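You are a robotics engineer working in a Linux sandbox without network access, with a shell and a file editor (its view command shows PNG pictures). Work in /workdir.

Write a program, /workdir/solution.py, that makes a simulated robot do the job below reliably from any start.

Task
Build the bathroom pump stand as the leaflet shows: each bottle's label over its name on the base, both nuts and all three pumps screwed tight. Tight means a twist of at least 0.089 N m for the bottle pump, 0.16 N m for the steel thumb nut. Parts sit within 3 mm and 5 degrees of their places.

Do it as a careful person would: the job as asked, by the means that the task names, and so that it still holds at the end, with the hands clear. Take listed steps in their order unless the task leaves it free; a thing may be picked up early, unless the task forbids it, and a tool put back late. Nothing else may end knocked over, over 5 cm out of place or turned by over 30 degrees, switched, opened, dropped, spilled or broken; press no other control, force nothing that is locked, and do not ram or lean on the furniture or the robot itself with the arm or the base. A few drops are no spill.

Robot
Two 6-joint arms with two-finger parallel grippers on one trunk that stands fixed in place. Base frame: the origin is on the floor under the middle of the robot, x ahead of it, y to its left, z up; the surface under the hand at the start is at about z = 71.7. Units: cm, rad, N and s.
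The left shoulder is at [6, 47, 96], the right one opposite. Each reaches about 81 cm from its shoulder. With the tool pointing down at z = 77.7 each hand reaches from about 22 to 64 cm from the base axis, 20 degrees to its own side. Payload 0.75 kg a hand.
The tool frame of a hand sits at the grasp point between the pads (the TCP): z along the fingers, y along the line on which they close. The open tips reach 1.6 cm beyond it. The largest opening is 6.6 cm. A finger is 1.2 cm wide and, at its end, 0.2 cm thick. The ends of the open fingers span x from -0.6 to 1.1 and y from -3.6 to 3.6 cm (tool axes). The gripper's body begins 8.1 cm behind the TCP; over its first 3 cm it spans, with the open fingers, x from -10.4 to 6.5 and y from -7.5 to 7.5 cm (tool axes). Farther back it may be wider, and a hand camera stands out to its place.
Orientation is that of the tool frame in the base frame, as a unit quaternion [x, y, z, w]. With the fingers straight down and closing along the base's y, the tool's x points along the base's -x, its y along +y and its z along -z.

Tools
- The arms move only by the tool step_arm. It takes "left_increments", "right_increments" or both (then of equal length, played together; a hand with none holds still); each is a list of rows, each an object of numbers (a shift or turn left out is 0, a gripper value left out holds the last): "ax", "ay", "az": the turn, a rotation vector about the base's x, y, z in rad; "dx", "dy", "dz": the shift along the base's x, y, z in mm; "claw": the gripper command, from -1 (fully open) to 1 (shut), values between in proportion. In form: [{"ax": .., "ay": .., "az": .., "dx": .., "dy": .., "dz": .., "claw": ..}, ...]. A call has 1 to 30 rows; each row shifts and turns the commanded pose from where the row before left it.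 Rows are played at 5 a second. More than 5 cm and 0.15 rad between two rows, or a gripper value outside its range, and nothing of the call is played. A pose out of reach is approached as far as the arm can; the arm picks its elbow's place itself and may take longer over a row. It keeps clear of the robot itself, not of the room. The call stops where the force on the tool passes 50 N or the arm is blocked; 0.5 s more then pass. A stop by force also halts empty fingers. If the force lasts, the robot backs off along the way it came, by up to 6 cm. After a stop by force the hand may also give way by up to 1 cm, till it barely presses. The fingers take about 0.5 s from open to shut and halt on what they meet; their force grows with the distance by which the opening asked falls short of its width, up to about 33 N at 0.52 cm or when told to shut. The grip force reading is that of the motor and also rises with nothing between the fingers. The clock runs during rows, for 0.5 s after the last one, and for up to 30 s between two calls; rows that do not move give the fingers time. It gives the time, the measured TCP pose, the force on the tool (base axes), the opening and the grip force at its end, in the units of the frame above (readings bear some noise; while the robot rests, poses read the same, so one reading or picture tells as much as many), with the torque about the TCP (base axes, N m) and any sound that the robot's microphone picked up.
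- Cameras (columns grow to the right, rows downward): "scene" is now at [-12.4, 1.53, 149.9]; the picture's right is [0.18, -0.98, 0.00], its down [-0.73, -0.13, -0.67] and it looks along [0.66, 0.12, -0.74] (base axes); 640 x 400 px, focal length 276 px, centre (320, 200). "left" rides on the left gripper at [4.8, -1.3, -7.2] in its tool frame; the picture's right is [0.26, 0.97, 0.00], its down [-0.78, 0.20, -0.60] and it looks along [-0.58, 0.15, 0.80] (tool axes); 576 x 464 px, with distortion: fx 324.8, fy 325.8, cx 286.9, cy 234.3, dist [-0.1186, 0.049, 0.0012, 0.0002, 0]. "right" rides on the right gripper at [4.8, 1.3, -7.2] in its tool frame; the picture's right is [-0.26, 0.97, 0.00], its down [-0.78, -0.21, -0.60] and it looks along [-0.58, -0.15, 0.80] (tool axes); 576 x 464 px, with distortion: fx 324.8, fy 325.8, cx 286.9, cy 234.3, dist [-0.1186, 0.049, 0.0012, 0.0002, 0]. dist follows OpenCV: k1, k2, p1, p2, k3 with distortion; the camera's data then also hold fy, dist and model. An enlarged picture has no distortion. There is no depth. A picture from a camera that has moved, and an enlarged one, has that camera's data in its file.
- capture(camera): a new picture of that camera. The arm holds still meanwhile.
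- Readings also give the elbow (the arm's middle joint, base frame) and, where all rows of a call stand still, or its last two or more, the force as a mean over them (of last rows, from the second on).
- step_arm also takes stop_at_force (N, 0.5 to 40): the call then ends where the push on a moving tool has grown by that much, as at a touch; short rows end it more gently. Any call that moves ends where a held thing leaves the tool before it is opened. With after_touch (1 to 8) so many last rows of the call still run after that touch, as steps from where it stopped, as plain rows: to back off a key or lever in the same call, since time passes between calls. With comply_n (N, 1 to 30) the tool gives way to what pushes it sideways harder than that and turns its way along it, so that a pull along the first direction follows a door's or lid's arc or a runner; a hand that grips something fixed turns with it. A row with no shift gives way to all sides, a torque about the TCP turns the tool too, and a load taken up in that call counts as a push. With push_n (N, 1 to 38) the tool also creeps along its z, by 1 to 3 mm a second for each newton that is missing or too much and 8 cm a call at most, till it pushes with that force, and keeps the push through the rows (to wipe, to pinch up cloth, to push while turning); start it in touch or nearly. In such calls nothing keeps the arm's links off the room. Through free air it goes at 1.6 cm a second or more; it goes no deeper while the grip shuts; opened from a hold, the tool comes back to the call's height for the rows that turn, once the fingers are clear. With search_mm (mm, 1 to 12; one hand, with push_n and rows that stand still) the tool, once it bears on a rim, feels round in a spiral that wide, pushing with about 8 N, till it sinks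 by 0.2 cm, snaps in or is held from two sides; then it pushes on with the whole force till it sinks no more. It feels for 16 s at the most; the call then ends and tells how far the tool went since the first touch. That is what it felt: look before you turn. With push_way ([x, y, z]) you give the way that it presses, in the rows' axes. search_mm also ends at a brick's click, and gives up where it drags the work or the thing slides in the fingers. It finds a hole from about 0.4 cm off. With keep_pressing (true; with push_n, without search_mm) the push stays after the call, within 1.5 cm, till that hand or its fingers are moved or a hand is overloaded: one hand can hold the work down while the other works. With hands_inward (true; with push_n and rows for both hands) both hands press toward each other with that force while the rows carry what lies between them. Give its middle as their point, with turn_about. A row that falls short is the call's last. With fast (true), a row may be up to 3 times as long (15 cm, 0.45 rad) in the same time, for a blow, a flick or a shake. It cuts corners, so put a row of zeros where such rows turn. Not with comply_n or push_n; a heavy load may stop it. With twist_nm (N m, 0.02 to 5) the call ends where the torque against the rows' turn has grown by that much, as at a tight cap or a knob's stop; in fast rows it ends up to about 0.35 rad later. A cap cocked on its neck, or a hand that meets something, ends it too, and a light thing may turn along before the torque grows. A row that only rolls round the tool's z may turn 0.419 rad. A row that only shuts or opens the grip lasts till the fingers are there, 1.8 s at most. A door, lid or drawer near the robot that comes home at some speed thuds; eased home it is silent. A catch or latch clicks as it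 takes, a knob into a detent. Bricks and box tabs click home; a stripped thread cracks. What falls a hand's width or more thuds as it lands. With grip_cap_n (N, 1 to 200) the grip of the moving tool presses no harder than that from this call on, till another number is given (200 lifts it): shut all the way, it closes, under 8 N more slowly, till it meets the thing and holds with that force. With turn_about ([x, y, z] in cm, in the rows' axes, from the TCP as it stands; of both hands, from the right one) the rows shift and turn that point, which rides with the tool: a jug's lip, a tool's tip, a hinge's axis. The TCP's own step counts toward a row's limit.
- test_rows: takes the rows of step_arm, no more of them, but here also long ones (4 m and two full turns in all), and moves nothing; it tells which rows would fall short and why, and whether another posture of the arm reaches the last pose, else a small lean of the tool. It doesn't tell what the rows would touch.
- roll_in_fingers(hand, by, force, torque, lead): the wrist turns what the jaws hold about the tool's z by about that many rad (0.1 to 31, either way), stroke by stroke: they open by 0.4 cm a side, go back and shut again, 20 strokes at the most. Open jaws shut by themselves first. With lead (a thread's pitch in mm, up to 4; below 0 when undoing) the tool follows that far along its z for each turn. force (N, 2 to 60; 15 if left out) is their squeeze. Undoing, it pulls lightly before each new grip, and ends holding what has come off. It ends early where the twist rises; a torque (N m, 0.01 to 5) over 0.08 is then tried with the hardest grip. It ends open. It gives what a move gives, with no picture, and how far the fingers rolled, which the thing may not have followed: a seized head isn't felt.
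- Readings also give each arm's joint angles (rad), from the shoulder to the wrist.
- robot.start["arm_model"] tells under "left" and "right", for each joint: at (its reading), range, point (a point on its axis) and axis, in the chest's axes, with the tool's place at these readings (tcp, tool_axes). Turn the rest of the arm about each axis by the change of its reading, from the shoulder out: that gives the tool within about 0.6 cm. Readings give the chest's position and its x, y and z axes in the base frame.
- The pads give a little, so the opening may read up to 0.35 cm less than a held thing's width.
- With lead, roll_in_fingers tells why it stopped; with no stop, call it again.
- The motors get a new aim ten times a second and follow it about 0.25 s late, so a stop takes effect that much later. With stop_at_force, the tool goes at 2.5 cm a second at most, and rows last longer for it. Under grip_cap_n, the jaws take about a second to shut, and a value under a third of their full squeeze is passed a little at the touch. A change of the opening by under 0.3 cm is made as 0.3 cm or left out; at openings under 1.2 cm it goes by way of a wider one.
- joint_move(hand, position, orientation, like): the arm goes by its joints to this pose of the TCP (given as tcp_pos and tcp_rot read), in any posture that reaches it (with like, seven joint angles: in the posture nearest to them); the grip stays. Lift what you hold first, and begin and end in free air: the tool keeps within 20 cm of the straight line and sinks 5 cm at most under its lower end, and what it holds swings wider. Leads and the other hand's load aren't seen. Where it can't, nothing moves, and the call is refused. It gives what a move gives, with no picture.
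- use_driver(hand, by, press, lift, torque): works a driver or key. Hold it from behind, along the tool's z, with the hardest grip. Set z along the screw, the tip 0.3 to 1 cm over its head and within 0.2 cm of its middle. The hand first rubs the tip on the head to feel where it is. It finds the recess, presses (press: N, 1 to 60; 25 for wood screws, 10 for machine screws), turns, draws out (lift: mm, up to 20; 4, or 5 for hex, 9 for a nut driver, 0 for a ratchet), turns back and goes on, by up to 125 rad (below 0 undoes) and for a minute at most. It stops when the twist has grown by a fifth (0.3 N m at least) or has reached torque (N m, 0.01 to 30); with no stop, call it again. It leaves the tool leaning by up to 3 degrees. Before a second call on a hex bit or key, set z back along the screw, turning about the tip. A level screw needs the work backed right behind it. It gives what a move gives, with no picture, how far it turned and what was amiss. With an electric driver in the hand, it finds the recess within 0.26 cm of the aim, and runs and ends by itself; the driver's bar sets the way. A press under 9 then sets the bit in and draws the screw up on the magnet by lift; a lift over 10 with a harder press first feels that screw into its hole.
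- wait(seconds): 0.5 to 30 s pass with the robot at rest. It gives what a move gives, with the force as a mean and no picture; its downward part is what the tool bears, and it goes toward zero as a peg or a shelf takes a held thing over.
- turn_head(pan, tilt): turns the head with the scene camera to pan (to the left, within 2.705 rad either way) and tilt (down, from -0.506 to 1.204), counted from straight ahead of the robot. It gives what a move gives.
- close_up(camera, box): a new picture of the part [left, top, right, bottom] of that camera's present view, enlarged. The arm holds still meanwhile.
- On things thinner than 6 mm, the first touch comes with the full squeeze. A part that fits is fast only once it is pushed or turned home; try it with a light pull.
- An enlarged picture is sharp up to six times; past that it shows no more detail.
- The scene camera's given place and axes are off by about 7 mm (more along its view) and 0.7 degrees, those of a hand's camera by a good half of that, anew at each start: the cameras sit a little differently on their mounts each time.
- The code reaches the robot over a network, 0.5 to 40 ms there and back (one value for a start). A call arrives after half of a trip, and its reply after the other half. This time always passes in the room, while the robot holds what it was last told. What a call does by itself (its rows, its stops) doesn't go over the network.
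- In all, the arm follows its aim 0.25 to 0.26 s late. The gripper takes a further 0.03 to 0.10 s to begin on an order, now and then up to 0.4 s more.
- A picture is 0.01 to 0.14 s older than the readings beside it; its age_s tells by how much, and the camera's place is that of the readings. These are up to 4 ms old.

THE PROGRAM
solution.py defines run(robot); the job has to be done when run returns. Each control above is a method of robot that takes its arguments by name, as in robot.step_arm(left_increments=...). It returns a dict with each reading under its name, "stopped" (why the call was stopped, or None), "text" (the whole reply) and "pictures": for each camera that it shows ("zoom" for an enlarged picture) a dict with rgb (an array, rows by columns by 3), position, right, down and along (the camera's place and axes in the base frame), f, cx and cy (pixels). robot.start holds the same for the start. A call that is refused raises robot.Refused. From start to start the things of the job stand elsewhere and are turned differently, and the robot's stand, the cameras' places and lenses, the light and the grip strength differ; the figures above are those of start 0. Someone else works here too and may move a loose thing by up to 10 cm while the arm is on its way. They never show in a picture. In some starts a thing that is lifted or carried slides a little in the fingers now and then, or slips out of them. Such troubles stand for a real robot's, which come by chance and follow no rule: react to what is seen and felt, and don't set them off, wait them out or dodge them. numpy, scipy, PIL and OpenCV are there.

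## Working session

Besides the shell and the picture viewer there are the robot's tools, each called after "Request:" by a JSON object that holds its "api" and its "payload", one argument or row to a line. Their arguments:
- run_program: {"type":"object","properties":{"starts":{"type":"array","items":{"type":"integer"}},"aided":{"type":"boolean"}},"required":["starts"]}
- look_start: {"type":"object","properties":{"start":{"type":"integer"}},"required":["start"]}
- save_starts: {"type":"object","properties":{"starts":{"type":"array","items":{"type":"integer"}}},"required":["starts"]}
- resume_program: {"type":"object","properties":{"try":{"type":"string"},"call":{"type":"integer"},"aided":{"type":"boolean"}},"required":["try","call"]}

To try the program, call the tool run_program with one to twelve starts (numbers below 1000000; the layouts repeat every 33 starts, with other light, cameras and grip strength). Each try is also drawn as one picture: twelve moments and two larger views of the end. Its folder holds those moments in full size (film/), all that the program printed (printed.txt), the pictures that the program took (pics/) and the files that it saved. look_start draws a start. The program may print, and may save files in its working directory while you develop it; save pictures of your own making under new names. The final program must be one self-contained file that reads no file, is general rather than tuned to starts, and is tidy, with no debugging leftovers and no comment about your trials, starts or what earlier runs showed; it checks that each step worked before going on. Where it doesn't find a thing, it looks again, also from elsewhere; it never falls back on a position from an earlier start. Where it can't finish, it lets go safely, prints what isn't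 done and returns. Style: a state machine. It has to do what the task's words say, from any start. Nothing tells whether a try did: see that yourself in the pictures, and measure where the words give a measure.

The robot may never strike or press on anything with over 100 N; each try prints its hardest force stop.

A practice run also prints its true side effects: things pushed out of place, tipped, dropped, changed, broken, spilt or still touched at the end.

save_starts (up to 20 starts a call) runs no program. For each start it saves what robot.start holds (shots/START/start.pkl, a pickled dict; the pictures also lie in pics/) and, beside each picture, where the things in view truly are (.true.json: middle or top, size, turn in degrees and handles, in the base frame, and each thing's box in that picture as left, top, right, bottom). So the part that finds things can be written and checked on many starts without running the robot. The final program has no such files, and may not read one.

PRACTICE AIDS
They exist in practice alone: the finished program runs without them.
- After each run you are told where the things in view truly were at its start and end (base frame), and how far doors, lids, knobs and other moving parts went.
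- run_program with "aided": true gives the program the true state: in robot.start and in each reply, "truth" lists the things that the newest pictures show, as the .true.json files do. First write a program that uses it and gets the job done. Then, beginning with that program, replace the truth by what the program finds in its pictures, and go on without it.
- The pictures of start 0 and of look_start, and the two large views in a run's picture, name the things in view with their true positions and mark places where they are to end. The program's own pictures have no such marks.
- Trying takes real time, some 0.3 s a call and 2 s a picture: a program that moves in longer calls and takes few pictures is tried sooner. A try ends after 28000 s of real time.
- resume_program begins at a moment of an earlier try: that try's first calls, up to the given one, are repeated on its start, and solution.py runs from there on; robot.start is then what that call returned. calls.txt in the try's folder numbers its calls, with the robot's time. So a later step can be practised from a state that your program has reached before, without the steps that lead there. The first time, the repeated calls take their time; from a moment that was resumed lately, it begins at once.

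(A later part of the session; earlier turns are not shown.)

```bash
cd /workdir && cat src/e_arm.py src/f_world.py
```

```text
# ---------------------------------------------------------------------------------------------
# The arms
# ---------------------------------------------------------------------------------------------

UPPER_ARM, FOREARM, HAND_LENGTH = np.array([5.955, 0.0, 30.0]), 30.0, 19.976
JOINT_LOW = np.array([-1.6, -1.3, 0.4, -2.8, 0.22, -2.95])
JOINT_HIGH = np.array([1.9, 1.19, 2.8, 2.8, 2.12, 2.95])
SAG = np.array([0.0, 0.009, 0.012, 0.04, 0.04, 0.0])
FRICTION = np.array([0.005, 0.009, 0.009, 0.0015, 0.0, 0.005])
FLEX = rad([0.0, 0.08, 0.33, 1.0, 0.6, 0.0])
# An arm's errors: its joints' offsets, its camera's place, its mounting, and how much it flexes.
ERROR_SPREAD = np.r_[0.02, 0.012, 0.012, 0.05, 0.05, 0.05, 0.3, 0.3, 0.6, 0.005, 0.005, 0.005,
                     0.4, 0.4, 0.3, 0.005, 0.005, 0.3]
FULL_OPENING = 6.6


def weight_on_joints(q):
    """How strongly the arm's own weight turns each joint."""
    pitch = q[1] + q[2]
    s, c = np.sin(pitch), np.cos(pitch)
    elbow = s + 0.2 * (s * np.cos(q[4]) + c * np.cos(q[3]) * np.sin(q[4]))
    return np.array([0, 1.35 * np.sin(q[1] + 0.196) + elbow, elbow, -0.2 * s * np.sin(q[3]) * np.sin(q[4]),
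                     0.2 * (c * np.sin(q[4]) + s * np.cos(q[3]) * np.cos(q[4])), 0])


class Kinematics:
    """One arm's geometry, and the errors between its readings and where it truly is."""

    def __init__(self, side, start):
        self.side, self.sign = side, -1 if side == "left" else 1
        self.shoulder = np.round(start["chest position"], 1) + (6, -47 * self.sign, 0)
        self.mount = inv(self.tool_reading(start)) @ camera_pose(start["pictures"][side])
        self.set_errors(np.zeros(len(ERROR_SPREAD)))

    def set_errors(self, errors):
        self.errors = errors
        self.root = pose(self.shoulder) @ from_vector(np.r_[errors[12:17], 0])
        self.camera_mount = self.mount @ from_vector(errors[6:12])

    def tool_reading(self, reply):
        axes = Rotation.from_quat(reply[self.side + "_tcp_rot"]).as_matrix()
        return pose(reply[self.side + "_tcp_pos"], axes)

    def frames(self, q, root=None):
        """The poses of shoulder, elbow, wrist and tool."""
        upper = (self.root if root is None else root) @ turn_z(self.sign * q[0]) @ turn_y(q[1])
        elbow = upper @ pose(UPPER_ARM) @ turn_y(q[2])
        wrist = elbow @ shift(z=FOREARM) @ turn_z(self.sign * q[3]) @ turn_y(q[4])
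        return upper, elbow, wrist, wrist @ turn_z(self.sign * q[5]) @ shift(z=HAND_LENGTH)

    def forward(self, q):
        return self.frames(q)[3]

    def nominal(self, reading):
        """The tool's pose as the robot itself reckons it."""
        return self.frames(reading, pose(self.shoulder))[3]

    def jacobian(self, q):
        """The tool's nudge for a turn of each joint."""
        upper, elbow, wrist, tool = self.frames(q)
        axes = np.array([self.sign * UP, upper[:3, 1], elbow[:3, 1], self.sign * elbow[:3, 2], wrist[:3, 1],
                         self.sign * wrist[:3, 2]])
        places = np.array([m[:3, 3] for m in (upper, upper, elbow, wrist, wrist, wrist)])
        return np.c_[np.cross(axes, tool[:3, 3] - places), axes].T

    def joint_reading(self, reply):
        """The joint angles that agree best with all readings of a reply."""
        q = np.delete(reply[self.side + "_joint angles"], 2)
        trust = np.array([0.05, 0.05, 0.05, 0.6, 0.6, 0.6])
        slope = trust[:, None] * self.jacobian(q)
        gap = trust * difference(self.tool_reading(reply), self.nominal(q))
        return q + np.linalg.solve(slope.T @ slope + np.eye(6), slope.T @ gap)

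    def inverse(self, tool):
        """The joint angles for one tool pose or many, elbow up and wrist bent forward; NaN if too far."""
        tool = inv(self.root) @ tool
        x, y, z = np.moveaxis(tool[..., :3, 3] - HAND_LENGTH * tool[..., :3, 2], -1, 0)
        length, bend = norm(UPPER_ARM), np.arctan2(UPPER_ARM[0], UPPER_ARM[2])
        cosine = (x * x + y * y + z * z - length ** 2 - FOREARM ** 2) / (2 * length * FOREARM)
        elbow, waist = np.arccos(np.where(np.abs(cosine) < 1, cosine, np.nan)), np.arctan2(y, x)
        lean = np.arctan2(np.hypot(x, y), z) - np.arctan2(FOREARM * np.sin(elbow), length + FOREARM * cosine)
        cw, sw, cp, sp = (f(angle)[..., None] for angle in (waist, lean + elbow) for f in (np.cos, np.sin))
        outward, w1 = cw * tool[..., 0, :3] + sw * tool[..., 1, :3], cw * tool[..., 1, :3] - sw * tool[..., 0, :3]
        w0, w2 = cp * outward - sp * tool[..., 2, :3], sp * outward + cp * tool[..., 2, :3]
        return np.stack([self.sign * waist, lean - bend, elbow + bend, self.sign * np.arctan2(w1[..., 2], w0[..., 2]),
                         np.arccos(np.clip(w2[..., 2], -1, 1)), self.sign * np.arctan2(w2[..., 1], -w2[..., 0])], -1)

    def offsets(self, reading):
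        return self.errors[:6] + FLEX * (1 + self.errors[17]) * weight_on_joints(reading)

    def true_joints(self, reading):
        return reading + self.offsets(reading)

    def reading_for(self, q):
        return q - self.offsets(q - self.errors[:6])

    def camera(self, q):
        return self.forward(q) @ self.camera_mount

    def slack(self, q):
        """How far each joint is from the end of its range, and the hand's back from the forearm."""
        reading = q - self.errors[:6]
        bend, roll = q[..., 4:5], q[..., 5:]
        folded = 10.4 * np.sin(bend) * -np.cos(roll) - 8.9 * np.cos(bend)
        return np.concatenate([np.minimum(reading - JOINT_LOW, JOINT_HIGH - reading), (12.4 - folded) / 6], -1)

    def strain(self, q):
        """The cost of postures: infinite where a joint has no play left."""
        slack = np.nan_to_num(self.slack(q), nan=-1.0)
        cost = (np.clip(1 - slack / 0.25, 0, 1) ** 2).sum(-1) + np.abs(q) @ (0, 0, 0, 0.2, 0, 0.05)
        return np.where(slack.min(-1) > 0.03, cost, np.inf)

    def solve(self, tool):
        """The true joint angles for a tool pose within the joints' ranges, or None."""
        q = self.inverse(tool)
        return q if (self.slack(q) > 0).all() else None


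class Mishap(Exception):
    """A step didn't go as planned."""


class Arm(Kinematics):
    """Moves one arm along joint paths, making up for its sag and friction."""

    def __init__(self, rig, side):
        super().__init__(side, rig.reply)
        self.rig, self.load = rig, None
        self.forget_command()

    @property
    def reading(self):
        return self.joint_reading(self.rig.reply)

    @property
    def q(self):
        return self.true_joints(self.reading)

    @property
    def tool(self):
        return self.forward(self.q)

    @property
    def opening(self):
        return self.rig.reply[self.side + "_gripper_width"]

    @property
    def holds(self):
        return self.load is not None and self.opening > max(0.06, 0.6 * self.load.grasp.width - 0.15)

    def forget_command(self):
        """Takes the command from the readings, after the robot has set it by itself."""
        self.goal, self.bias = self.reading, np.zeros(6)
        self.aim = self.goal - SAG * weight_on_joints(self.goal)

    def take_stock(self):
        """With nothing touching the hand, learns how far the joints rest from their goal."""
        bias = self.bias + self.goal - self.reading
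        if norm(self.jacobian(self.goal)[:3] @ bias) > 2.2:
            self.forget_command()
            raise Mishap("the hand is held back")
        self.goal, self.bias = self.reading, bias

    def rows(self, path, fast=False):
        rows, (longest, widest) = [], (14.0, 0.43) if fast else (4.7, 0.14)
        for q in path:
            goal = self.reading_for(q)
            step = goal - self.goal
            slack = np.sign(step) * (np.abs(step) > 2e-4) * FRICTION
            aim = goal - SAG * weight_on_joints(goal) + slack + self.bias
            change = difference(self.nominal(aim), self.nominal(self.aim))
            count = int(max(norm(change[:3]) / longest, norm(change[3:]) / widest)) + 1
            tools = [self.nominal(a) for a in np.linspace(self.aim, aim, count + 1)]
            for before, after in zip(tools, tools[1:]):
                numbers = difference(after, before) * (10, 10, 10, 1, 1, 1)
                rows.append(dict(zip(("dx", "dy", "dz", "ax", "ay", "az"), numbers.tolist())))
            self.goal, self.aim = goal, aim
        return rows

    def play(self, rows, **options):
        for first in range(0, len(rows), 30):
            reply = self.rig.call("step_arm", **{self.side + "_increments": rows[first:first + 30]}, **options)
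            if reply["stopped"] or "out of reach" in reply["text"]:
                self.forget_command()
                raise Mishap(reply["stopped"] or "out of reach")

    def follow(self, path, free=True, fast=False, rest=1, **options):
        """Runs through a list of true joint angles; free tells that nothing touches the hand."""
        if fast:
            options["fast"] = True
        self.play(self.rows(path, fast) + [{"dx": 0.0}] * rest, **options)
        if free:
            self.take_stock()

    def sweep(self, a, b, length=4.0, angle=0.13):
        """Joint angles from a (left out) to b, so close that the tool moves little between them."""
        tools = [self.forward(q) for q in np.linspace(a, b, 5)]
        changes = np.array([difference(m, n) for m, n in zip(tools, tools[1:])])
        count = int(4 * max(norm(changes[:, :3], axis=1).max() / length, norm(changes[:, 3:], axis=1).max() / angle))
        return list(np.linspace(a, b, count + 2)[1:])

    def glide(self, postures):
        """Moves swiftly through these postures, easing off at each."""
        path = []
        for a, b in zip(postures, postures[1:]):
            count = len(self.sweep(a, b, 6.0 if self.load else 8.0, 0.28 if self.load else 0.38)) + 2
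            pace = np.minimum(np.minimum(np.arange(count), np.arange(count)[::-1]) + 1, 3)
            path += list(a + np.outer(np.cumsum(pace) / pace.sum(), b - a))
        self.follow(path, fast=True)

    def line(self, a, b, length=1.0):
        """Joint angles that take the tool straight from pose a (left out) to b."""
        change = difference(b, a)
        count = int(max(norm(change[:3]) / length, norm(change[3:]) / 0.1)) + 1
        path = [self.solve(nudged(a, change * k / count)) for k in range(1, count + 1)]
        if any(q is None for q in path) or not np.abs(np.diff([self.inverse(a)] + path, axis=0)).max() < 0.6:
            raise Mishap("the arm has no straight way to its aim")
        return path

    def go_straight(self, tool, length=1.0, free=True):
        self.follow(self.line(self.tool, tool, length), free)

    def fine_step(self, q, held, target, leeway):
        """Joint angles near q that bring the frame held in the hand to its target.

        The waist and the elbow stick and slip, so they are left out where the leeway (a nudge)
        allows it.
        """
        for joints in ([3, 4], [3, 4, 5], [1, 3, 4], [1, 3, 4, 5], [0, 1, 3, 4, 5], list(range(6))):
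            result = q.copy()
            for _ in range(3):
                tool = self.forward(result)
                slope = self.jacobian(result)
                slope[:3] += np.cross(slope[3:].T, tool[:3, :3] @ held[:3, 3]).T
                miss = difference(target, tool @ held)
                result[joints] += np.linalg.lstsq(slope[:, joints] / leeway[:, None], miss / leeway)[0]
            if (np.abs(difference(target, self.forward(result) @ held)) < leeway).all():
                break
        if np.abs(result - q).max() > 0.5:
            raise Mishap("the arm has no way to its aim")
        return result

    def steer(self, held, target, leeway, tolerance, tries=6):
        """In free air, corrects the arm till the held frame is sideways within the tolerance."""
        for _ in range(tries):
            miss = difference(target, self.tool @ held)
            if norm(miss[:2]) < tolerance and (np.abs(miss[2:]) < leeway[2:]).all():
                return
            step = self.fine_step(self.q, held, target, leeway) - self.q
            step[4] *= 0.5 if abs(step[4]) < 0.006 else 1
            self.follow(self.sweep(self.q, self.q + step, 1.2))

    def press(self, held, target, leeway, length=0.4):
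        """Leads the held frame toward a target that it may not get to; gives where it got."""
        start = self.true_joints(self.goal)
        self.follow(self.sweep(start, self.fine_step(start, held, target, leeway), length), free=False)
        return self.tool @ held

    def set_opening(self, width, **options):
        self.play([{"claw": float(np.clip(1 - 2 * width / FULL_OPENING, -1, 1))}], **options)

    def twist(self, held, angle):
        """Turns the held frame clockwise about its z axis; gives the torque that then acts against it."""
        q = self.true_joints(self.goal)
        start = self.forward(q) @ held
        targets = np.array([start @ turn_z(-step) for step in np.linspace(0, angle, int(abs(angle) / 0.41) + 2)[1:]])
        path = self.inverse(targets @ inv(held))
        if not (self.slack(path) > -0.07).all():
            raise Mishap("the hand can't turn that far")
        if abs(held[2, 2]) > 0.998:
            leeway = np.array([0.01, 0.01, 0.1, 0.06, 0.06, 0.01])
            path = [self.fine_step(np.r_[q[:3], exact[3:]], held, target, leeway) for exact, target in zip(path, targets)]
        self.follow(path, free=False, fast=True, rest=0)
        return np.dot(self.rig.reply[self.side + "_wrist_torque"], start[:3, 2])

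    def parts(self, q, opening):
        """The solids of fingers, palm and forearm."""
        _, elbow, _, tool = self.frames(q)
        return [fingers_solid(round(opening, 1)).at(tool), PALM.at(tool), FOREARM_SOLID.at(elbow)]


class Rig:
    """The robot, its last readings and its two arms."""

    def __init__(self, robot):
        self.robot, self.reply = robot, robot.start
        self.arms = [Arm(self, "left"), Arm(self, "right")]

    def call(self, name, **arguments):
        reply = getattr(self.robot, name)(**arguments)
        if "left_tcp_pos" in reply:
            self.reply = reply
        return reply


class Calibration:
    """Finds the errors of both arms, and the base's pose, from hand-camera sights of the base."""

    BASE_SPREAD = np.array([1.5, 1.5, 1.5, 0.03])
    SIGHT_FLOOR = np.diag(np.square([0.03, 0.03, 0.03, 0.0015, 0.0015, 0.0015]))

    def __init__(self, arms, base):
        self.arms, self.first_base, self.base = list(arms), base, base
        self.sights, self.state = [], np.zeros(4 + 2 * len(ERROR_SPREAD))

    def sight(self, arm, reading, view, fit):
        """A fit as the base's pose in the camera, with the matrix that weighs its error."""
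        axes = np.kron(np.eye(2), fit.pose[:3, :3])
        covariance = 4 * np.linalg.inv(axes.T @ fit.information @ axes + 0.1 * np.eye(6)) + self.SIGHT_FLOOR
        weight = np.linalg.cholesky(np.linalg.inv(covariance)).T
        return arm, reading, inv(view.camera) @ fit.pose, weight

    def _adopt(self, state):
        x, y, z, yaw = state[:4] * self.BASE_SPREAD
        self.state, self.base = state, nudged(self.first_base, np.array([x, y, z, 0, 0, yaw]))
        for arm, errors in zip(self.arms, state[4:].reshape(2, -1)):
            arm.set_errors(errors * ERROR_SPREAD)

    def misfits(self):
        return np.array([weight @ to_vector(inv(arm.camera(arm.true_joints(reading)) @ seen) @ self.base)
                         for arm, reading, seen, weight in self.sights])

    def update(self):
        def residuals(state):
            self._adopt(state)
            misfits = self.misfits()
            return np.r_[(misfits / (1 + (misfits ** 2).sum(1, keepdims=True) / 16) ** 0.4).ravel(), state]

        self._adopt(least_squares(residuals, self.state, method="lm", xtol=1e-4, ftol=1e-4).x)


# ---------------------------------------------------------------------------------------------
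# What is known about the things on the table
# ---------------------------------------------------------------------------------------------

ZONE = ((19, -64), (82, 70))
SEAT, NUT_SEAT, NUT_TRAVEL, PUMP_SEAT, PUMP_TRAVEL = 0.8, POST_TOP + PLATE_THICKNESS, 0.62, 12.85, 0.8
FINISHED_STAND = Solid.around([box_corners((-12.8, -3.35, 0), (12.8, 3.35, POCKET_FLOOR)),
                               box_corners((-12.8, -2.6, 0), (12.8, 2.6, 14)),
                               box_corners((-7.8, -3, 14), (7.8, 1.5, PUMP_SEAT + PUMP_TOP))], 1.0)
UPRIGHT, LOOSE = (0.6, 0.6, 0.2, 0.01, 0.01, 0.1), (0.6, 0.6, 0.6, 0.15, 0.15, 0.15)


def pump_lying(height, lean=0.0):
    return shift(z=height) @ turn_y(PI / 2 + lean) @ shift(z=-0.8) @ turn_z(PI)


class Kind:
    """A sort of thing: how it looks and how it may rest on the table.

    usual and rare are the resting poses that are searched for first and last. A fit counts from
    the given quality on, and the thing is looked at from the given distance.
    """

    def __init__(self, name, shape, usual, rare, quality, distance, sketch=None):
        self.name, self.shape, self.sketch = name, shape, sketch or shape
        self.usual, self.rare, self.quality, self.distance = usual, rare, quality, distance

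    def spread(self, where):
        """How far a pose found by the search may be off."""
        return LOOSE if self.name == "pump" or (self.name == "bottle" and where[2, 2] < 0.99) else UPRIGHT


EYE = np.eye(4)
KINDS = {kind.name: kind for kind in (
    Kind("leaflet", LEAFLET, turned(turn_z(-2.7), 2.3, 0.025), [], 0.75, 45),
    Kind("holder", HOLDER, turned(EYE, PI, 0.06) + turned(shift(z=11.25) @ turn_y(PI / 2) @ shift(z=-5.35), 2 * PI, 0.1),
         turned(shift(z=4.47) @ turn_x(1.76), 2 * PI, 0.06) + turned(shift(z=10.7) @ turn_x(PI), PI, 0.06), 0.62, 40),
    Kind("base", BASE, turned(EYE, PI, 0.045), [], 0.6, 36),
    Kind("plate", PLATE, turned(shift(z=REST_HEIGHT), PI, 0.045), turned(EYE, PI, 0.045), 0.7, 34),
    Kind("bottle", BOTTLE, turned(EYE, PI / 2, 0.17),
         [rest for height, lean in ((2.3, 0), (3.8, 0.3), (3.8, -0.2))
          for rest in turned(shift(z=height) @ turn_y(PI / 2 + lean) @ shift(z=-6), 2 * PI, 0.09)], 0.56, 28),
    Kind("nut", NUT, [EYE, shift(z=0.6)], [shift(z=NUT_TOP) @ turn_x(PI)], 0.72, 21),
    Kind("pump", PUMP, [rest for height in (1.42, 2.05) for rest in turned(pump_lying(height), 2 * PI, 0.05)],
         [rest for height, lean in ((2.8, 0), (1.5, 0.15), (1.9, -0.15), (2.9, 0.17), (2.6, -0.2))
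          for rest in turned(pump_lying(height, lean), 2 * PI, 0.06)], 0.55, 27, PUMP_SKETCH))}


class Thing:
    """A thing on the table. Its pose is None while it is lost; slot is its pose on the base."""

    def __init__(self, kind, name=None):
        self.kind, self.name = KINDS[kind], name or kind
        self.last_pose, self.warmth, self.moves, self.twisted = None, 0.0, 0, 0.0
        self.lose()

    def lose(self):
        self.pose, self.solid = None, None
        self.doubt()

    def doubt(self):
        """Keeps no more of what is known about the thing than roughly where it is."""
        self.slot, self.examined, self.tight = None, False, False
        self.front_known = self.kind.name != "bottle"

    def set_pose(self, where):
        self.pose, self.last_pose, self.solid = where, where, self.kind.shape.solid.at(where)

    @property
    def done(self):
        return self.slot is not None and (self.tight or self.kind.name in ("bottle", "plate"))


class World:
    def __init__(self, shoulder_height):
        self.table, self.deck, self.rest = 72.0, DECK.at(shift(z=shoulder_height)), None
        self.leaflet, self.holder, self.base, self.plate = (Thing(n) for n in ("leaflet", "holder", "base", "plate"))
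        self.bottles = [Thing("bottle", name + " bottle") for name in ("body wash", "conditioner", "shampoo")]
        self.nuts, self.pumps = [Thing("nut") for _ in range(2)], [Thing("pump") for _ in range(3)]
        self.steps = [self.bottles, [self.plate], self.nuts, self.pumps]
        self.parts = sum(self.steps, [])
        self.things = [self.leaflet, self.holder, self.base] + self.parts
        self.pockets, self.holder_home = [POCKET_PITCH, 0, -POCKET_PITCH], None
        xs, ys = (np.arange(low + 2, high, 2.0) for low, high in zip(*ZONE))
        self.grid, self.grid_shape = np.array(list(itertools.product(xs, ys, [0.0]))), (len(xs), len(ys))
        self.unseen, self.bare = np.ones(len(self.grid)), np.zeros(len(self.grid), bool)

    def solids(self, *left_out):
        left_out += tuple(self.riders()) if self.holder in left_out else ()
        things = [t.solid for t in self.things if t.solid and t not in left_out]
        return things + [self.deck] + ([self.rest] if self.rest else [])

    @property
    def mounted(self):
        return [t for t in self.parts if t.slot is not None]

    @property
    def loose(self):
        return [t for t in self.parts if t.slot is None and t.solid]

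    @property
    def holder_away(self):
        if self.holder_home is None or self.holder.pose is None:
            return self.holder_home is not None
        return norm(difference(self.holder.pose, self.holder_home) * (1, 1, 1, 10, 10, 10)) > 2.5

    def riders(self):
        """The small parts that lie in the holder and go where it goes."""
        small = [t for t in self.nuts + self.pumps if t.solid and self.holder.solid]
        return [t for t in small
                if (np.abs(put(inv(self.holder.pose) @ t.pose, (0, 0, 0.8)) - 5 * UP) < (10.5, 4.6, 4.2)).all()]

    def body(self, thing):
        """The solid that moves with a thing, in its own frame."""
        if thing is not self.holder:
            return thing.kind.shape.solid
        pieces = [put(inv(thing.pose) @ t.pose, piece) for t in self.riders() for piece in t.kind.shape.pieces]
        return Solid.around(HOLDER.pieces + pieces, HOLDER.step)

    def move(self, thing, where):
        """Moves a thing together with what is on it."""
        for rider in self.riders() if thing is self.holder else []:
            rider.set_pose(where @ inv(thing.pose) @ rider.pose)
        for part in self.mounted if thing is self.base else []:
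            part.set_pose(where @ part.slot)
        thing.set_pose(where)

    def mount(self, thing, slot):
        thing.slot, thing.examined = slot, True
        thing.set_pose(self.base.pose @ slot)

    @contextlib.contextmanager
    def supposing(self, moved=(), gone=(), finished=False):
        """Within this, some things are moved or gone, and the stand may be as good as finished."""
        saved = [dict(vars(t)) for t in self.things]
        for thing, where in moved:
            self.move(thing, where)
        for thing in gone:
            thing.solid = None
        if finished:
            self.base.solid = FINISHED_STAND.at(self.base.pose)
        try:
            yield
        finally:
            for thing, state in zip(self.things, saved):
                vars(thing).update(state)

    def stand(self):
        """The shape of the base with the bottles and the plate that are on it, and those things."""
        members = [t for t in self.mounted if t.kind.name in ("bottle", "plate")]
        return Shape.joined([(BASE, EYE)] + [(t.kind.shape, t.slot) for t in members]), members + [self.base]

    def slots(self, thing):
        """The poses, in the base's frame, in which this thing may be let go, with a cost for each."""
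        if thing is self.holder:
            return [inv(self.base.pose) @ (thing.pose if self.holder_home is None else self.holder_home)], [0]
        if thing in self.bottles:
            return [shift(self.pockets[self.bottles.index(thing)], 0, SEAT)], [0]
        if thing is self.plate:
            return [shift(z=POST_TOP) @ turn_z(yaw) for yaw in (0, PI)], [0, 0]
        if thing in self.nuts:
            places, z = (-POST_X, POST_X), NUT_SEAT + NUT_TRAVEL
        else:
            places, z = self.pockets, PUMP_SEAT + PUMP_TRAVEL
        taken = [t.slot[0, 3] for t in self.mounted if t.kind is thing.kind and t is not thing]
        slots = [shift(x, 0, z) @ turn for x in places if all(abs(x - other) > 1 for other in taken)
                 for turn in turned(EYE, 2 * PI, PI / 12)]
        return slots, [0.08 * abs(slot[0, 3]) for slot in slots]

    def slot_at(self, thing, where):
        """The slot in which a thing seen at this pose sits, or None."""
        local = inv(self.base.pose) @ where
        for slot in self.slots(thing)[0]:
            if thing in self.nuts + self.pumps:
                height = np.clip(local[2, 3], NUT_SEAT if thing in self.nuts else PUMP_SEAT, slot[2, 3])
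                slot = shift(slot[0, 3], 0, height) @ turn_z(heading(local[:3, 0]))
            if (np.abs(difference(local, slot)) < (0.3, 0.3, 0.35, 0.09, 0.09, 0.08)).all():
                return slot
        return None

    def on_stand(self, where):
        """Tells whether a thing at this pose stands in the base or sits on it."""
        x, y, z = put(inv(self.base.pose), where[:3, 3])
        return abs(x) < POST_X + 1 and abs(y) < 1 and z > 0.3 and where[2, 2] > 0.95

    def spots(self, thing):
        """The poses on bare table in which this thing may be put down, with a cost for each."""
        rests = [pump_lying(COLLAR_RADIUS) @ shift(z=2) if thing in self.pumps else EYE]
        if thing in self.bottles and thing.pose[2, 2] < 0.7:
            sides = [shift(z=BOTTLE_HALF) @ turn_y(PI / 2) @ shift(z=-7) @ turn for turn in turned(EYE, 2 * PI, PI / 2)]
            rests.append(max(sides, key=lambda side: side[2, :3] @ thing.pose[2, :3]))
        if thing is self.holder:
            rests = [pose((0, 0, thing.pose[2, 3] - thing.solid.low[2]), thing.pose[:3, :3])]
        turns = [turn for rest in rests for turn in turned(rest, 2 * PI, 2 * PI if thing in self.nuts else PI / 6)]
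        body, others = self.body(thing), self.solids(thing)
        outlines = [body.at(turn).points[::len(body.points) // 50] for turn in turns]
        vacated = thing.solid.distance(self.grid + UP * (self.table + 0.3)) < 2.5
        bare = cv2.erode((self.bare | vacated).reshape(self.grid_shape).astype(np.uint8), np.ones((3, 3)))
        poses, costs = [], []
        for x, y in itertools.product(np.arange(25, 62, 4), np.arange(-60, 58, 4)):
            for turn, outline in zip(turns, outlines):
                points = outline + (x, y, self.table)
                cells = np.round((points - self.grid[0])[:, :2] / 2).astype(int)
                if (cells >= 0).all() and (cells < bare.shape).all() and bare[tuple(cells.T)].all():
                    low, high = points.min(0) - 6, points.max(0) + 6
                    gap = min([6] + [o.distance(points).min() for o in others if (high > o.low).all() and (low < o.high).all()])
                    if gap > 2:
                        poses.append(shift(x, y, self.table) @ turn)
                        costs.append(0.3 * (6 - gap) + 0.015 * norm(poses[-1][:3, 3] - self.base.pose[:3, 3]))
        return poses, costs
```

```bash
cd /workdir && cat src/g_plan.py
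```

```text
# ---------------------------------------------------------------------------------------------
# Planning grasps and ways
# ---------------------------------------------------------------------------------------------

FREE, TIGHT = 2.0, 0.15
PARK = np.array([-0.9, -0.6, 2.05, 0.0, 1.7, 0.0])
HAND_CORNERS = np.c_[np.vstack([box_corners((-0.15, -0.9, 1.0), (0.87, 0.9, 1.6)), PALM.corners]), np.ones(40)]
# How far a thing is lifted straight up to come free of the stand.
DRAW = {"bottle": 3.0, "plate": 3.2, "nut": 1.6, "pump": 11.3, "holder": 0.8}

# A grasp: the tool's pose in the thing's frame, the width between the pads, and if it suits the stand.
Grasp = collections.namedtuple("Grasp", "tool width cost mounts", defaults=(0.0, True))
Load = collections.namedtuple("Load", "thing grasp body")
# A visit takes or leaves a thing at a pose. Its two ways are shifts that lead out to free air.
Visit = collections.namedtuple("Visit", "arm grasp where slot opening empty_way loaded_way cost")


def pinches(point, width, depth, closings, leans, cost=0.0, pad=PAD_X, cant=0.0):
    """Grasps round a point, closing across the thing's z and leaning about the line of closing."""
    return [Grasp(pose(point) @ turn_z(2 * PI * k / closings) @ turn_x(cant) @ turn_y(PI + lean)
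                  @ shift(-pad, 0, -depth), width, cost + 0.8 * abs(lean) + 12 * abs(cant))
            for k in range(closings) for lean in sorted({s * rad(a) for a in leans for s in (-1, 1)})]


@functools.lru_cache(None)
def grasps_of(name):
    """The grasps of a kind of thing in which the fingers touch it with their pads alone."""
    if name == "bottle":
        found = (pinches((0, 0, 10.2), 2 * BOTTLE_HALF, 0.7, 4, (0, 20, 45, 65, 90))
                 + pinches((0, 0, 12.6), 2 * NECK_RADIUS, 1.0, 24, (0, 20, 40, 55), 0.6))
    elif name == "plate":
        found = [grasp for x in (0, -3.1, 3.1, -6, 6) for cant in (0, -0.13, 0.13, -0.26, 0.26)
                 for grasp in pinches((x, 0, 0.25), 4.8, 1.1 - 2.4 * abs(cant), 2, (0, 15, 30, 42), 0.4 * abs(x), cant=cant)]
        found += [grasp for x in (0, -3.1, 3.1) for grasp in pinches((x, 0, 0.4), 4.8, 1.37, 2, (0,), 4 + abs(x))]
    elif name == "holder":
        found = [grasp for x in (0, -2, 2, -4, 4) for cant in (0, -0.15, 0.15)
                 for grasp in pinches((x, 0, 10.3), 5.0, 0.7 - 2.5 * abs(cant), 2, (0, 15, 30, 45), 0.6 * abs(x), cant=cant)]
        found += [grasp for x in (-10.65, 10.65) for grasp in pinches((x, 0, 5), 5.0, 0.7, 2, (60, 90, 120), 2)
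                  if grasp.tool[0, 2] * x < 0]
    elif name == "nut":
        found = (pinches((0, 0, 0.9), 2 * NUT_RADIUS, 1.0, 24, (0,), pad=0)
                 + pinches((0, 0, 0.95), 2 * NUT_RADIUS, 1.1, 24, (20, 40, 55), 0.3))
    else:
        found = pinches((0, 0, 0.8), 2 * COLLAR_RADIUS, 1.0, 24, (105, 120, 140), -1)
        for z, width, cost in ((-1.25, 1.12, 1), (-4.5, 0.44, 3), (-8, 0.44, 4)):
            found += pinches((0, 0, z), width, 1.0, 24, (40, 65, 90, 115, 140), cost)
        found += [Grasp(turn @ shift(1.15, 0, 0.8) @ turn_y(-PI / 2) @ turn_z(s * PI / 2) @ shift(-PAD_X, 0, -1.2),
                        COLLAR_TOP, 3.5) for turn in turned(EYE, 2 * PI, PI / 12) for s in (-1, 1)]
        found = [grasp._replace(mounts=False) for grasp in found]
        found += pinches((0, 0, 0.8), 2 * COLLAR_RADIUS, 1.0, 24, (30, 45, 60, 75, 90), -0.4)
    body = KINDS[name].shape.solid
    return [g for g in found if fingers_solid(round(g.width + 0.5, 1)).at(g.tool).gap(body, 0.3) > 0.12]


class Planner:
    def __init__(self, arms, world):
        self.arms, self.world = arms, world

    def room(self, arm, q, opening, obstacles, limit=FREE, load=None, floor=None):
        """The least room round the hand, the forearm and the load, up to a limit."""
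        parts = list(zip(arm.parts(q, opening), (0, 0.6, 0.8)))
        if load:
            parts.append((load.body.at(arm.forward(q) @ inv(load.grasp.tool)), 0))
        for part, margin in parts:
            height = part.low[2] - margin - (self.world.table if floor is None else floor)
            limit = min(limit, height if height < TIGHT else max(1, height - 1))
            for obstacle in obstacles:
                limit = min(limit, part.gap(obstacle, max(limit, 0) + margin + 0.01) - margin)
        return limit

    def _walk(self, arm, tool, offsets, opening, obstacles, floor, least, carried):
        """Yields for one shift of the hand after another its room, and if all is free there, till it is barred."""
        joints = arm.inverse(np.array([pose(offset) @ tool for offset in offsets]))
        smooth = np.abs(np.diff(joints, axis=0, prepend=joints[:1])).max(1) < 0.4
        for offset, q, usable in zip(offsets, joints, smooth & (arm.slack(joints).min(1) > 0.2 * least)):
            room = free = self.room(arm, q, opening, obstacles, floor=floor) if usable else -np.inf
            if room < least:
                return
            if carried:
                solid = carried[0].at(pose(offset))
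                gaps = np.array([solid.gap(obstacle, FREE) for obstacle in obstacles])
                if (gaps < carried[1]).any():
                    return
                free = min(room, gaps.min(), solid.low[2] - floor - 1)
            yield room, free >= FREE

    def way_out(self, arm, tool, opening, obstacles, floor, least=TIGHT, lift=0.0, carried=None):
        """The shifts that lead the hand up by lift and on to free air, with their cost; or None.

        carried is the solid in the hand, with the gap that it has to keep from each obstacle.
        """
        setting = opening, obstacles, floor, least
        rise = spaced((0, 0, 0), UP * lift, 0.4 if lift < 1 else 1.2)
        rooms = [room for room, _ in self._walk(arm, tool, rise, *setting, carried if lift < 1 else None)]
        if len(rooms) < len(rise):
            return None
        back, home = -tool[:3, 2], unit((arm.shoulder - tool[:3, 3]) * (1, 1, 0))
        directions = [(0, UP), (0.3, back)] if carried else [(0, back), (0.3, UP)]
        directions.append((0.5, unit(UP + 0.5 * home)))
        if carried or least < 0:
            level = [turn_z(angle)[:3, :3] @ home for angle in rad([0, 30, -30, 60, -60, 90, -90, 135, -135, 180])]
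            directions += [(0.8, way) for way in level] + [(1.0, unit(way + 0.7 * UP)) for way in level]
        best = None
        for extra, direction in directions:
            offsets = rise[-1] + np.outer((0.5, 1, 1.6, 2.3, *np.arange(3, 24, 1.3)), direction)
            tightest = min(rooms)
            for offset, (room, free) in zip(offsets, self._walk(arm, tool, offsets, *setting, carried)):
                tightest = min(tightest, room)
                cost = extra + 3 * max(0, 1 - tightest) ** 2 + 0.02 * norm(offset)
                if best and cost > best[1] - 0.1:
                    break
                if free:
                    best = [rise[-1]] * (lift > 0) + [offset], cost
                    break
        return best

    def visit(self, arm, thing, grasp, where, slot=None, bold=False):
        """How the arm gets to and from the thing at this pose, or None. Bold, it may nudge small parts."""
        tool, solid = where @ grasp.tool, self.world.body(thing).at(where)
        small = [t for t in self.world.nuts + self.world.pumps if bold and t.slot is None]
        others, floor = self.world.solids(thing, *small), min(self.world.table, solid.low[2])
        q, least = arm.inverse(tool), 0 if bold else TIGHT
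        openings = [min(FULL_OPENING, grasp.width + play) for play in (2.2, 1.4, 0.8)]
        rooms = [self.room(arm, q, opening, others + [solid], floor=floor) for opening in openings]
        opening = openings[int(np.argmax(rooms))]
        empty = max(rooms) >= least and self.way_out(arm, tool, opening, others + [solid], floor, least)
        if not empty:
            return None
        if self.world.on_stand(where):
            lift, gaps = DRAW[thing.kind.name], 0.6
        else:
            lift, gaps = 0.8, np.array([solid.gap(other, 0.5) for other in others]) - (0.3 if bold else 0.06)
        loaded = self.way_out(arm, tool, grasp.width, others, floor, least, lift, (solid, gaps))
        return loaded and Visit(arm, grasp, where, slot, opening, empty[0], loaded[0], empty[1] + loaded[1])

    def _strains(self, poses, grasps, lift):
        """For each pose, and each grasp by each arm, the strain of being there and a little above."""
        tools, costs = np.array([g.tool for g in grasps]), np.array([g.cost for g in grasps])
        result = np.full((len(poses), len(self.arms), len(grasps)), np.inf)
        for row, where in zip(result, poses):
            placed = where @ tools
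            fits = (placed[:, 2] @ HAND_CORNERS.T).min(1) > self.world.table - 0.3
            if self.world.on_stand(where):
                fits &= [g.mounts for g in grasps]
            both = np.array([placed[fits], shift(z=lift) @ placed[fits]])
            for cells, arm in zip(row, self.arms):
                cells[fits] = arm.strain(arm.inverse(both)).max(0) + costs[fits]
        return result.reshape(len(poses), -1)

    def can_take(self, thing):
        grasps = grasps_of(thing.kind.name)
        strains = self._strains([thing.pose], grasps, 0.8)[0]
        hands = list(itertools.product(self.arms, grasps))
        return any(self.visit(hands[k][0], thing, hands[k][1], thing.pose) for k in strains.argsort() if strains[k] < 20)

    def blockers(self, thing):
        """The loose things that have to go before this one can be taken, the nearest first."""
        movable = self.world.loose + [self.world.holder]
        gaps = {t: thing.solid.gap(t.solid, 18) for t in movable if t.solid and t is not thing}
        result = sorted((t for t in gaps if gaps[t] < 18), key=lambda t: (t is not self.world.holder, -gaps[t]))
        for spared in [None] + result:
            with self.world.supposing(gone=[t for t in result if t is not spared]):
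                free = self.can_take(thing)
            if free:
                result = [t for t in result if t is not spared]
            elif spared is None:
                return []
        return sorted(result, key=gaps.get)

    def route(self, thing, bearer=None, aside=None, bold=False):
        """The first two visits of the easiest way to bring a thing to its slot, or None.

        It may be put down and taken anew twice on its way. bearer is the arm that already holds
        it. With aside it first has to go to a place on the table that this function accepts.
        """
        grasps = grasps_of(thing.kind.name) + ([bearer.load.grasp] if bearer else [])
        hands = list(itertools.product(self.arms, grasps))
        slots, extra = self.world.slots(thing)
        poses = [[thing.pose], None, [self.world.base.pose @ slot for slot in slots]]
        costs = [self._strains(poses[0], grasps, 0.8), None,
                 self._strains(poses[2], grasps, DRAW[thing.kind.name] + 1) + np.c_[extra]]
        known, accepted = {}, {}
        if bearer:
            costs[0][0] = [0 if arm is bearer and grasp is bearer.load.grasp else np.inf for arm, grasp in hands]
            known[0, 0, costs[0].argmin()] = None
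        for stages in ([0, 1, 2], [0, 1]) if aside else ([0, 2], [0, 1, 2], [0, 1, 1, 2]):
            if 1 in stages and poses[1] is None:
                poses[1], extra = self.world.spots(thing)
                if not poses[1] or not (bearer or bold or self.can_take(thing)):
                    return None
                costs[1] = self._strains(poses[1], grasps, 3.0) + np.c_[extra]
            shared = np.flatnonzero(sum(np.isfinite(costs[stage]).any(0) for stage in stages) > 1)
            tables = [None if table is None else table[:, shared] for table in costs]
            for _ in range(1200 if len(shared) else 0):
                chain = [(stages[layer], row, k) for layer, row, k in cheapest_chain([tables[s] for s in stages])]
                fresh = [key for key in chain if (*key[:2], shared[key[2]]) not in known]
                if not chain or len(accepted) > 40:
                    break
                if fresh:
                    stage, row, k = min(fresh, key=lambda key: key[0] == 1)
                    arm, grasp = hands[shared[k]]
                    visit = known[stage, row, shared[k]] = self.visit(
                        arm, thing, grasp, poses[stage][row], slots[row] if stage == 2 else None, bold)
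                    tables[stage][row, k] += 0.7 * visit.cost - 0.5 if visit else np.inf
                    costs[stage][row, shared[k]] = tables[stage][row, k]
                    continue
                row = chain[1][1]
                if not aside or accepted.setdefault(row, aside(poses[1][row])):
                    return [known[stage, row, shared[k]] for stage, row, k in chain[:2]]
                apart = norm((np.array(poses[1]) - poses[1][row]) * (8, 8, 8, 1), axis=(1, 2))
                for table in (tables[1], costs[1]):
                    table += np.c_[np.where(apart > 0, 1.5 * np.exp(-apart / 10), np.inf)]
        return None

    def escape(self, arm):
        """The shifts that lead from where the hand is to free air without getting tighter, or None."""
        tool, load = arm.tool, arm.load
        others = self.world.solids(load and load.thing)
        least = min(-0.1, self.room(arm, arm.q, arm.opening, others) - 0.2)
        lift, carried = 0, None
        if load:
            where = tool @ inv(load.grasp.tool)
            solid = load.body.at(where)
            carried = solid, np.array([solid.gap(other, 0.5) for other in others]) - 0.2
            if self.world.on_stand(where):
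                seat = self.world.base.pose @ self.world.slots(load.thing)[0][0]
                lift = max(1, seat[2, 3] + DRAW[load.thing.kind.name] - where[2, 3])
        found = self.way_out(arm, tool, arm.opening, others, self.world.table, least, lift, carried)
        return found and found[0]

    def travel(self, arm, goal, margin=4.0):
        """Joint angles, from the arm's own to the goal, between which it can glide, or None."""
        obstacles, opening = self.world.solids(arm.load and arm.load.thing), arm.opening
        ends = [arm.q, goal]
        places = [arm.forward(q)[:3, 3] for q in ends]
        rooms = [self.room(arm, q, opening, obstacles, margin, arm.load) - 0.4 for q in ends]

        def roomy(q):
            place = arm.forward(q)[:3, 3]
            need = min(margin, *(room + 0.12 * norm(place - end) for room, end in zip(rooms, places)))
            return self.room(arm, q, opening, obstacles, need, arm.load) >= need

        vias = [arm.solve(shift(z=z) @ arm.forward(q)) for q in ends for z in (4, 10)]
        for q, share in itertools.product(ends + [np.mean(ends, 0)], (0.2, 0.5, 1)):
            vias.append(q + share * (np.array([0, -0.45, 1.7, 0, 0, 0]) - q) * (0, 1, 1, 0, 0, 0))
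        vias += [np.r_[q[0], -0.45, 1.7, 0, 1.5, q[5] / 2] for q in ends]
        nodes = ends + [q for q in vias if q is not None and (arm.slack(q) > 0).all() and roomy(q)]

        @functools.lru_cache(None)
        def open_between(a, b):
            path = arm.sweep(nodes[a], nodes[b], 2.0, 0.12)[:-1]
            return all((arm.slack(q) > -0.05).all() and roomy(q) for k in (0, 2, 1, 3) for q in path[k::4])

        def length(path):
            return sum(0.3 + norm((nodes[a] - nodes[b]) * (1.5, 1.5, 1, 0.6, 0.6, 0.5)) for a, b in zip(path, path[1:]))

        paths = [(0, *middle, 1) for n in (0, 1, 2) for middle in itertools.permutations(range(2, len(nodes)), n)]
        for path in sorted(paths, key=length):
            if all(open_between(a, b) for a, b in zip(path, path[1:])):
                return [nodes[k] for k in path]
        return None

    def stroke(self, thing, height, closings, width, rise):
        """The best grip from above for turning a mounted thing: a visit, and how far it turns back and forth."""
        angles, options = np.arange(-59, 60) * 0.1, []
        swings = np.array([thing.pose @ turn_z(-angle) for angle in angles])
        for arm, closing, lean in itertools.product(self.arms, closings, rad([0, -7, 7, -14, 14, -22, 22])):
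            grasp = Grasp(shift(z=height - 1) @ turn_z(closing) @ turn_y(PI + lean) @ shift(z=-1), width, 0)
            joints = arm.inverse(swings @ grasp.tool)
            strain = np.maximum(arm.strain(joints), arm.strain(arm.inverse(shift(z=rise) @ swings @ grasp.tool)))
            if np.isfinite(strain[59]):
                barred = ~np.isfinite(strain) | ~(np.abs(joints - joints[59])[:, 5] < np.abs(angles) + 0.5)
                back, forth = (0.1 * (np.argmax(np.r_[side, True]) - 1) for side in (barred[59::-1], barred[59:]))
                cost = 25 * abs(lean) - forth + strain[59 + int(5 * forth)] + 0.5 * norm(arm.q[:3] - joints[59, :3])
                options += [(cost, arm, grasp, back, forth)] if forth > 0.45 else []
        for _, arm, grasp, back, forth in sorted(options, key=lambda option: option[0])[:12]:
            ends = [thing.pose @ turn_z(-angle) @ grasp.tool for angle in (0, forth)]
            ways = [self.way_out(arm, tool, width + 1.4, obstacles, self.world.table)
                    for tool, obstacles in zip(ends, (self.world.solids(), self.world.solids(thing)))]
            if all(ways):
                return Visit(arm, grasp, thing.pose, thing.slot, width + 1.4, ways[0][0], None, 0), back, forth
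        return None

    def viewpoint(self, arm, points, distance, others, wish, margin=3.0):
        """Joint angles from which the hand's camera sees these points well, or None.

        wish gives a cost for each direction toward the camera and each posture.
        """
        middle = points.mean(0)
        sights = np.array([pose(middle) @ turn_z(azimuth) @ turn_y(PI + tilt) @ shift(z=-distance * farther)
                           for farther in (1, 1.3, 1.7) for tilt in rad([14, 30, 46, 60, 70])
                           for azimuth in np.arange(12) * PI / 6 + 6 * tilt])
        eyes = sights[:, :3, 3]
        rolls = np.array([roll @ turn_x(-0.31) @ inv(arm.camera_mount) for roll in turned(EYE, 2 * PI, PI / 8)])
        joints = arm.inverse(sights[:, None] @ rolls)
        moves = np.abs(joints - arm.q) @ (0.3, 0.3, 0.3, 0.15, 0.15, 0.12)
        costs = (0.5 * arm.strain(joints) + np.nan_to_num(moves + wish(unit(eyes - middle)[:, None], joints))
                 + 2.5 * (norm(eyes - middle, axis=1, keepdims=True) / distance - 1))
        obstacles, tested = self.world.solids(), set()
        for _ in range(600):
            row, column = np.unravel_index(costs.argmin(), costs.shape)
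            if costs[row, column] > 30:
                break
            if row not in tested:
                tested.add(row)
                hidden = np.any([solid.hides(points, eyes[row]) for solid in others], 0).mean()
                costs[row] += 6 * hidden if hidden < 0.85 else np.inf
            elif self.room(arm, joints[row, column], arm.opening, obstacles, margin) < margin:
                costs[row, column] = np.inf
            else:
                return joints[row, column]
        return None


def cheapest_chain(tables):
    """Picks a row in each table of costs, and a column that each table shares with the next.

    Gives (table, row, column) for both ends of each such link, or nothing if every chain is barred.
    """
    totals, links = np.zeros(len(tables[0])), []
    for before, after in zip(tables, tables[1:]):
        leaving = totals[:, None] + before
        arriving = leaving.min(0) + after
        totals = arriving.min(1)
        links.append((leaving.argmin(0), arriving.argmin(1)))
    row, chain = totals.argmin(), []
    if not np.isfinite(totals[row]):
        return []
    for layer, (sources, columns) in reversed(list(enumerate(links))):
        column = columns[row]
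        chain = [(layer, sources[column], column), (layer + 1, row, column)] + chain
        row = sources[column]
    return chain
```

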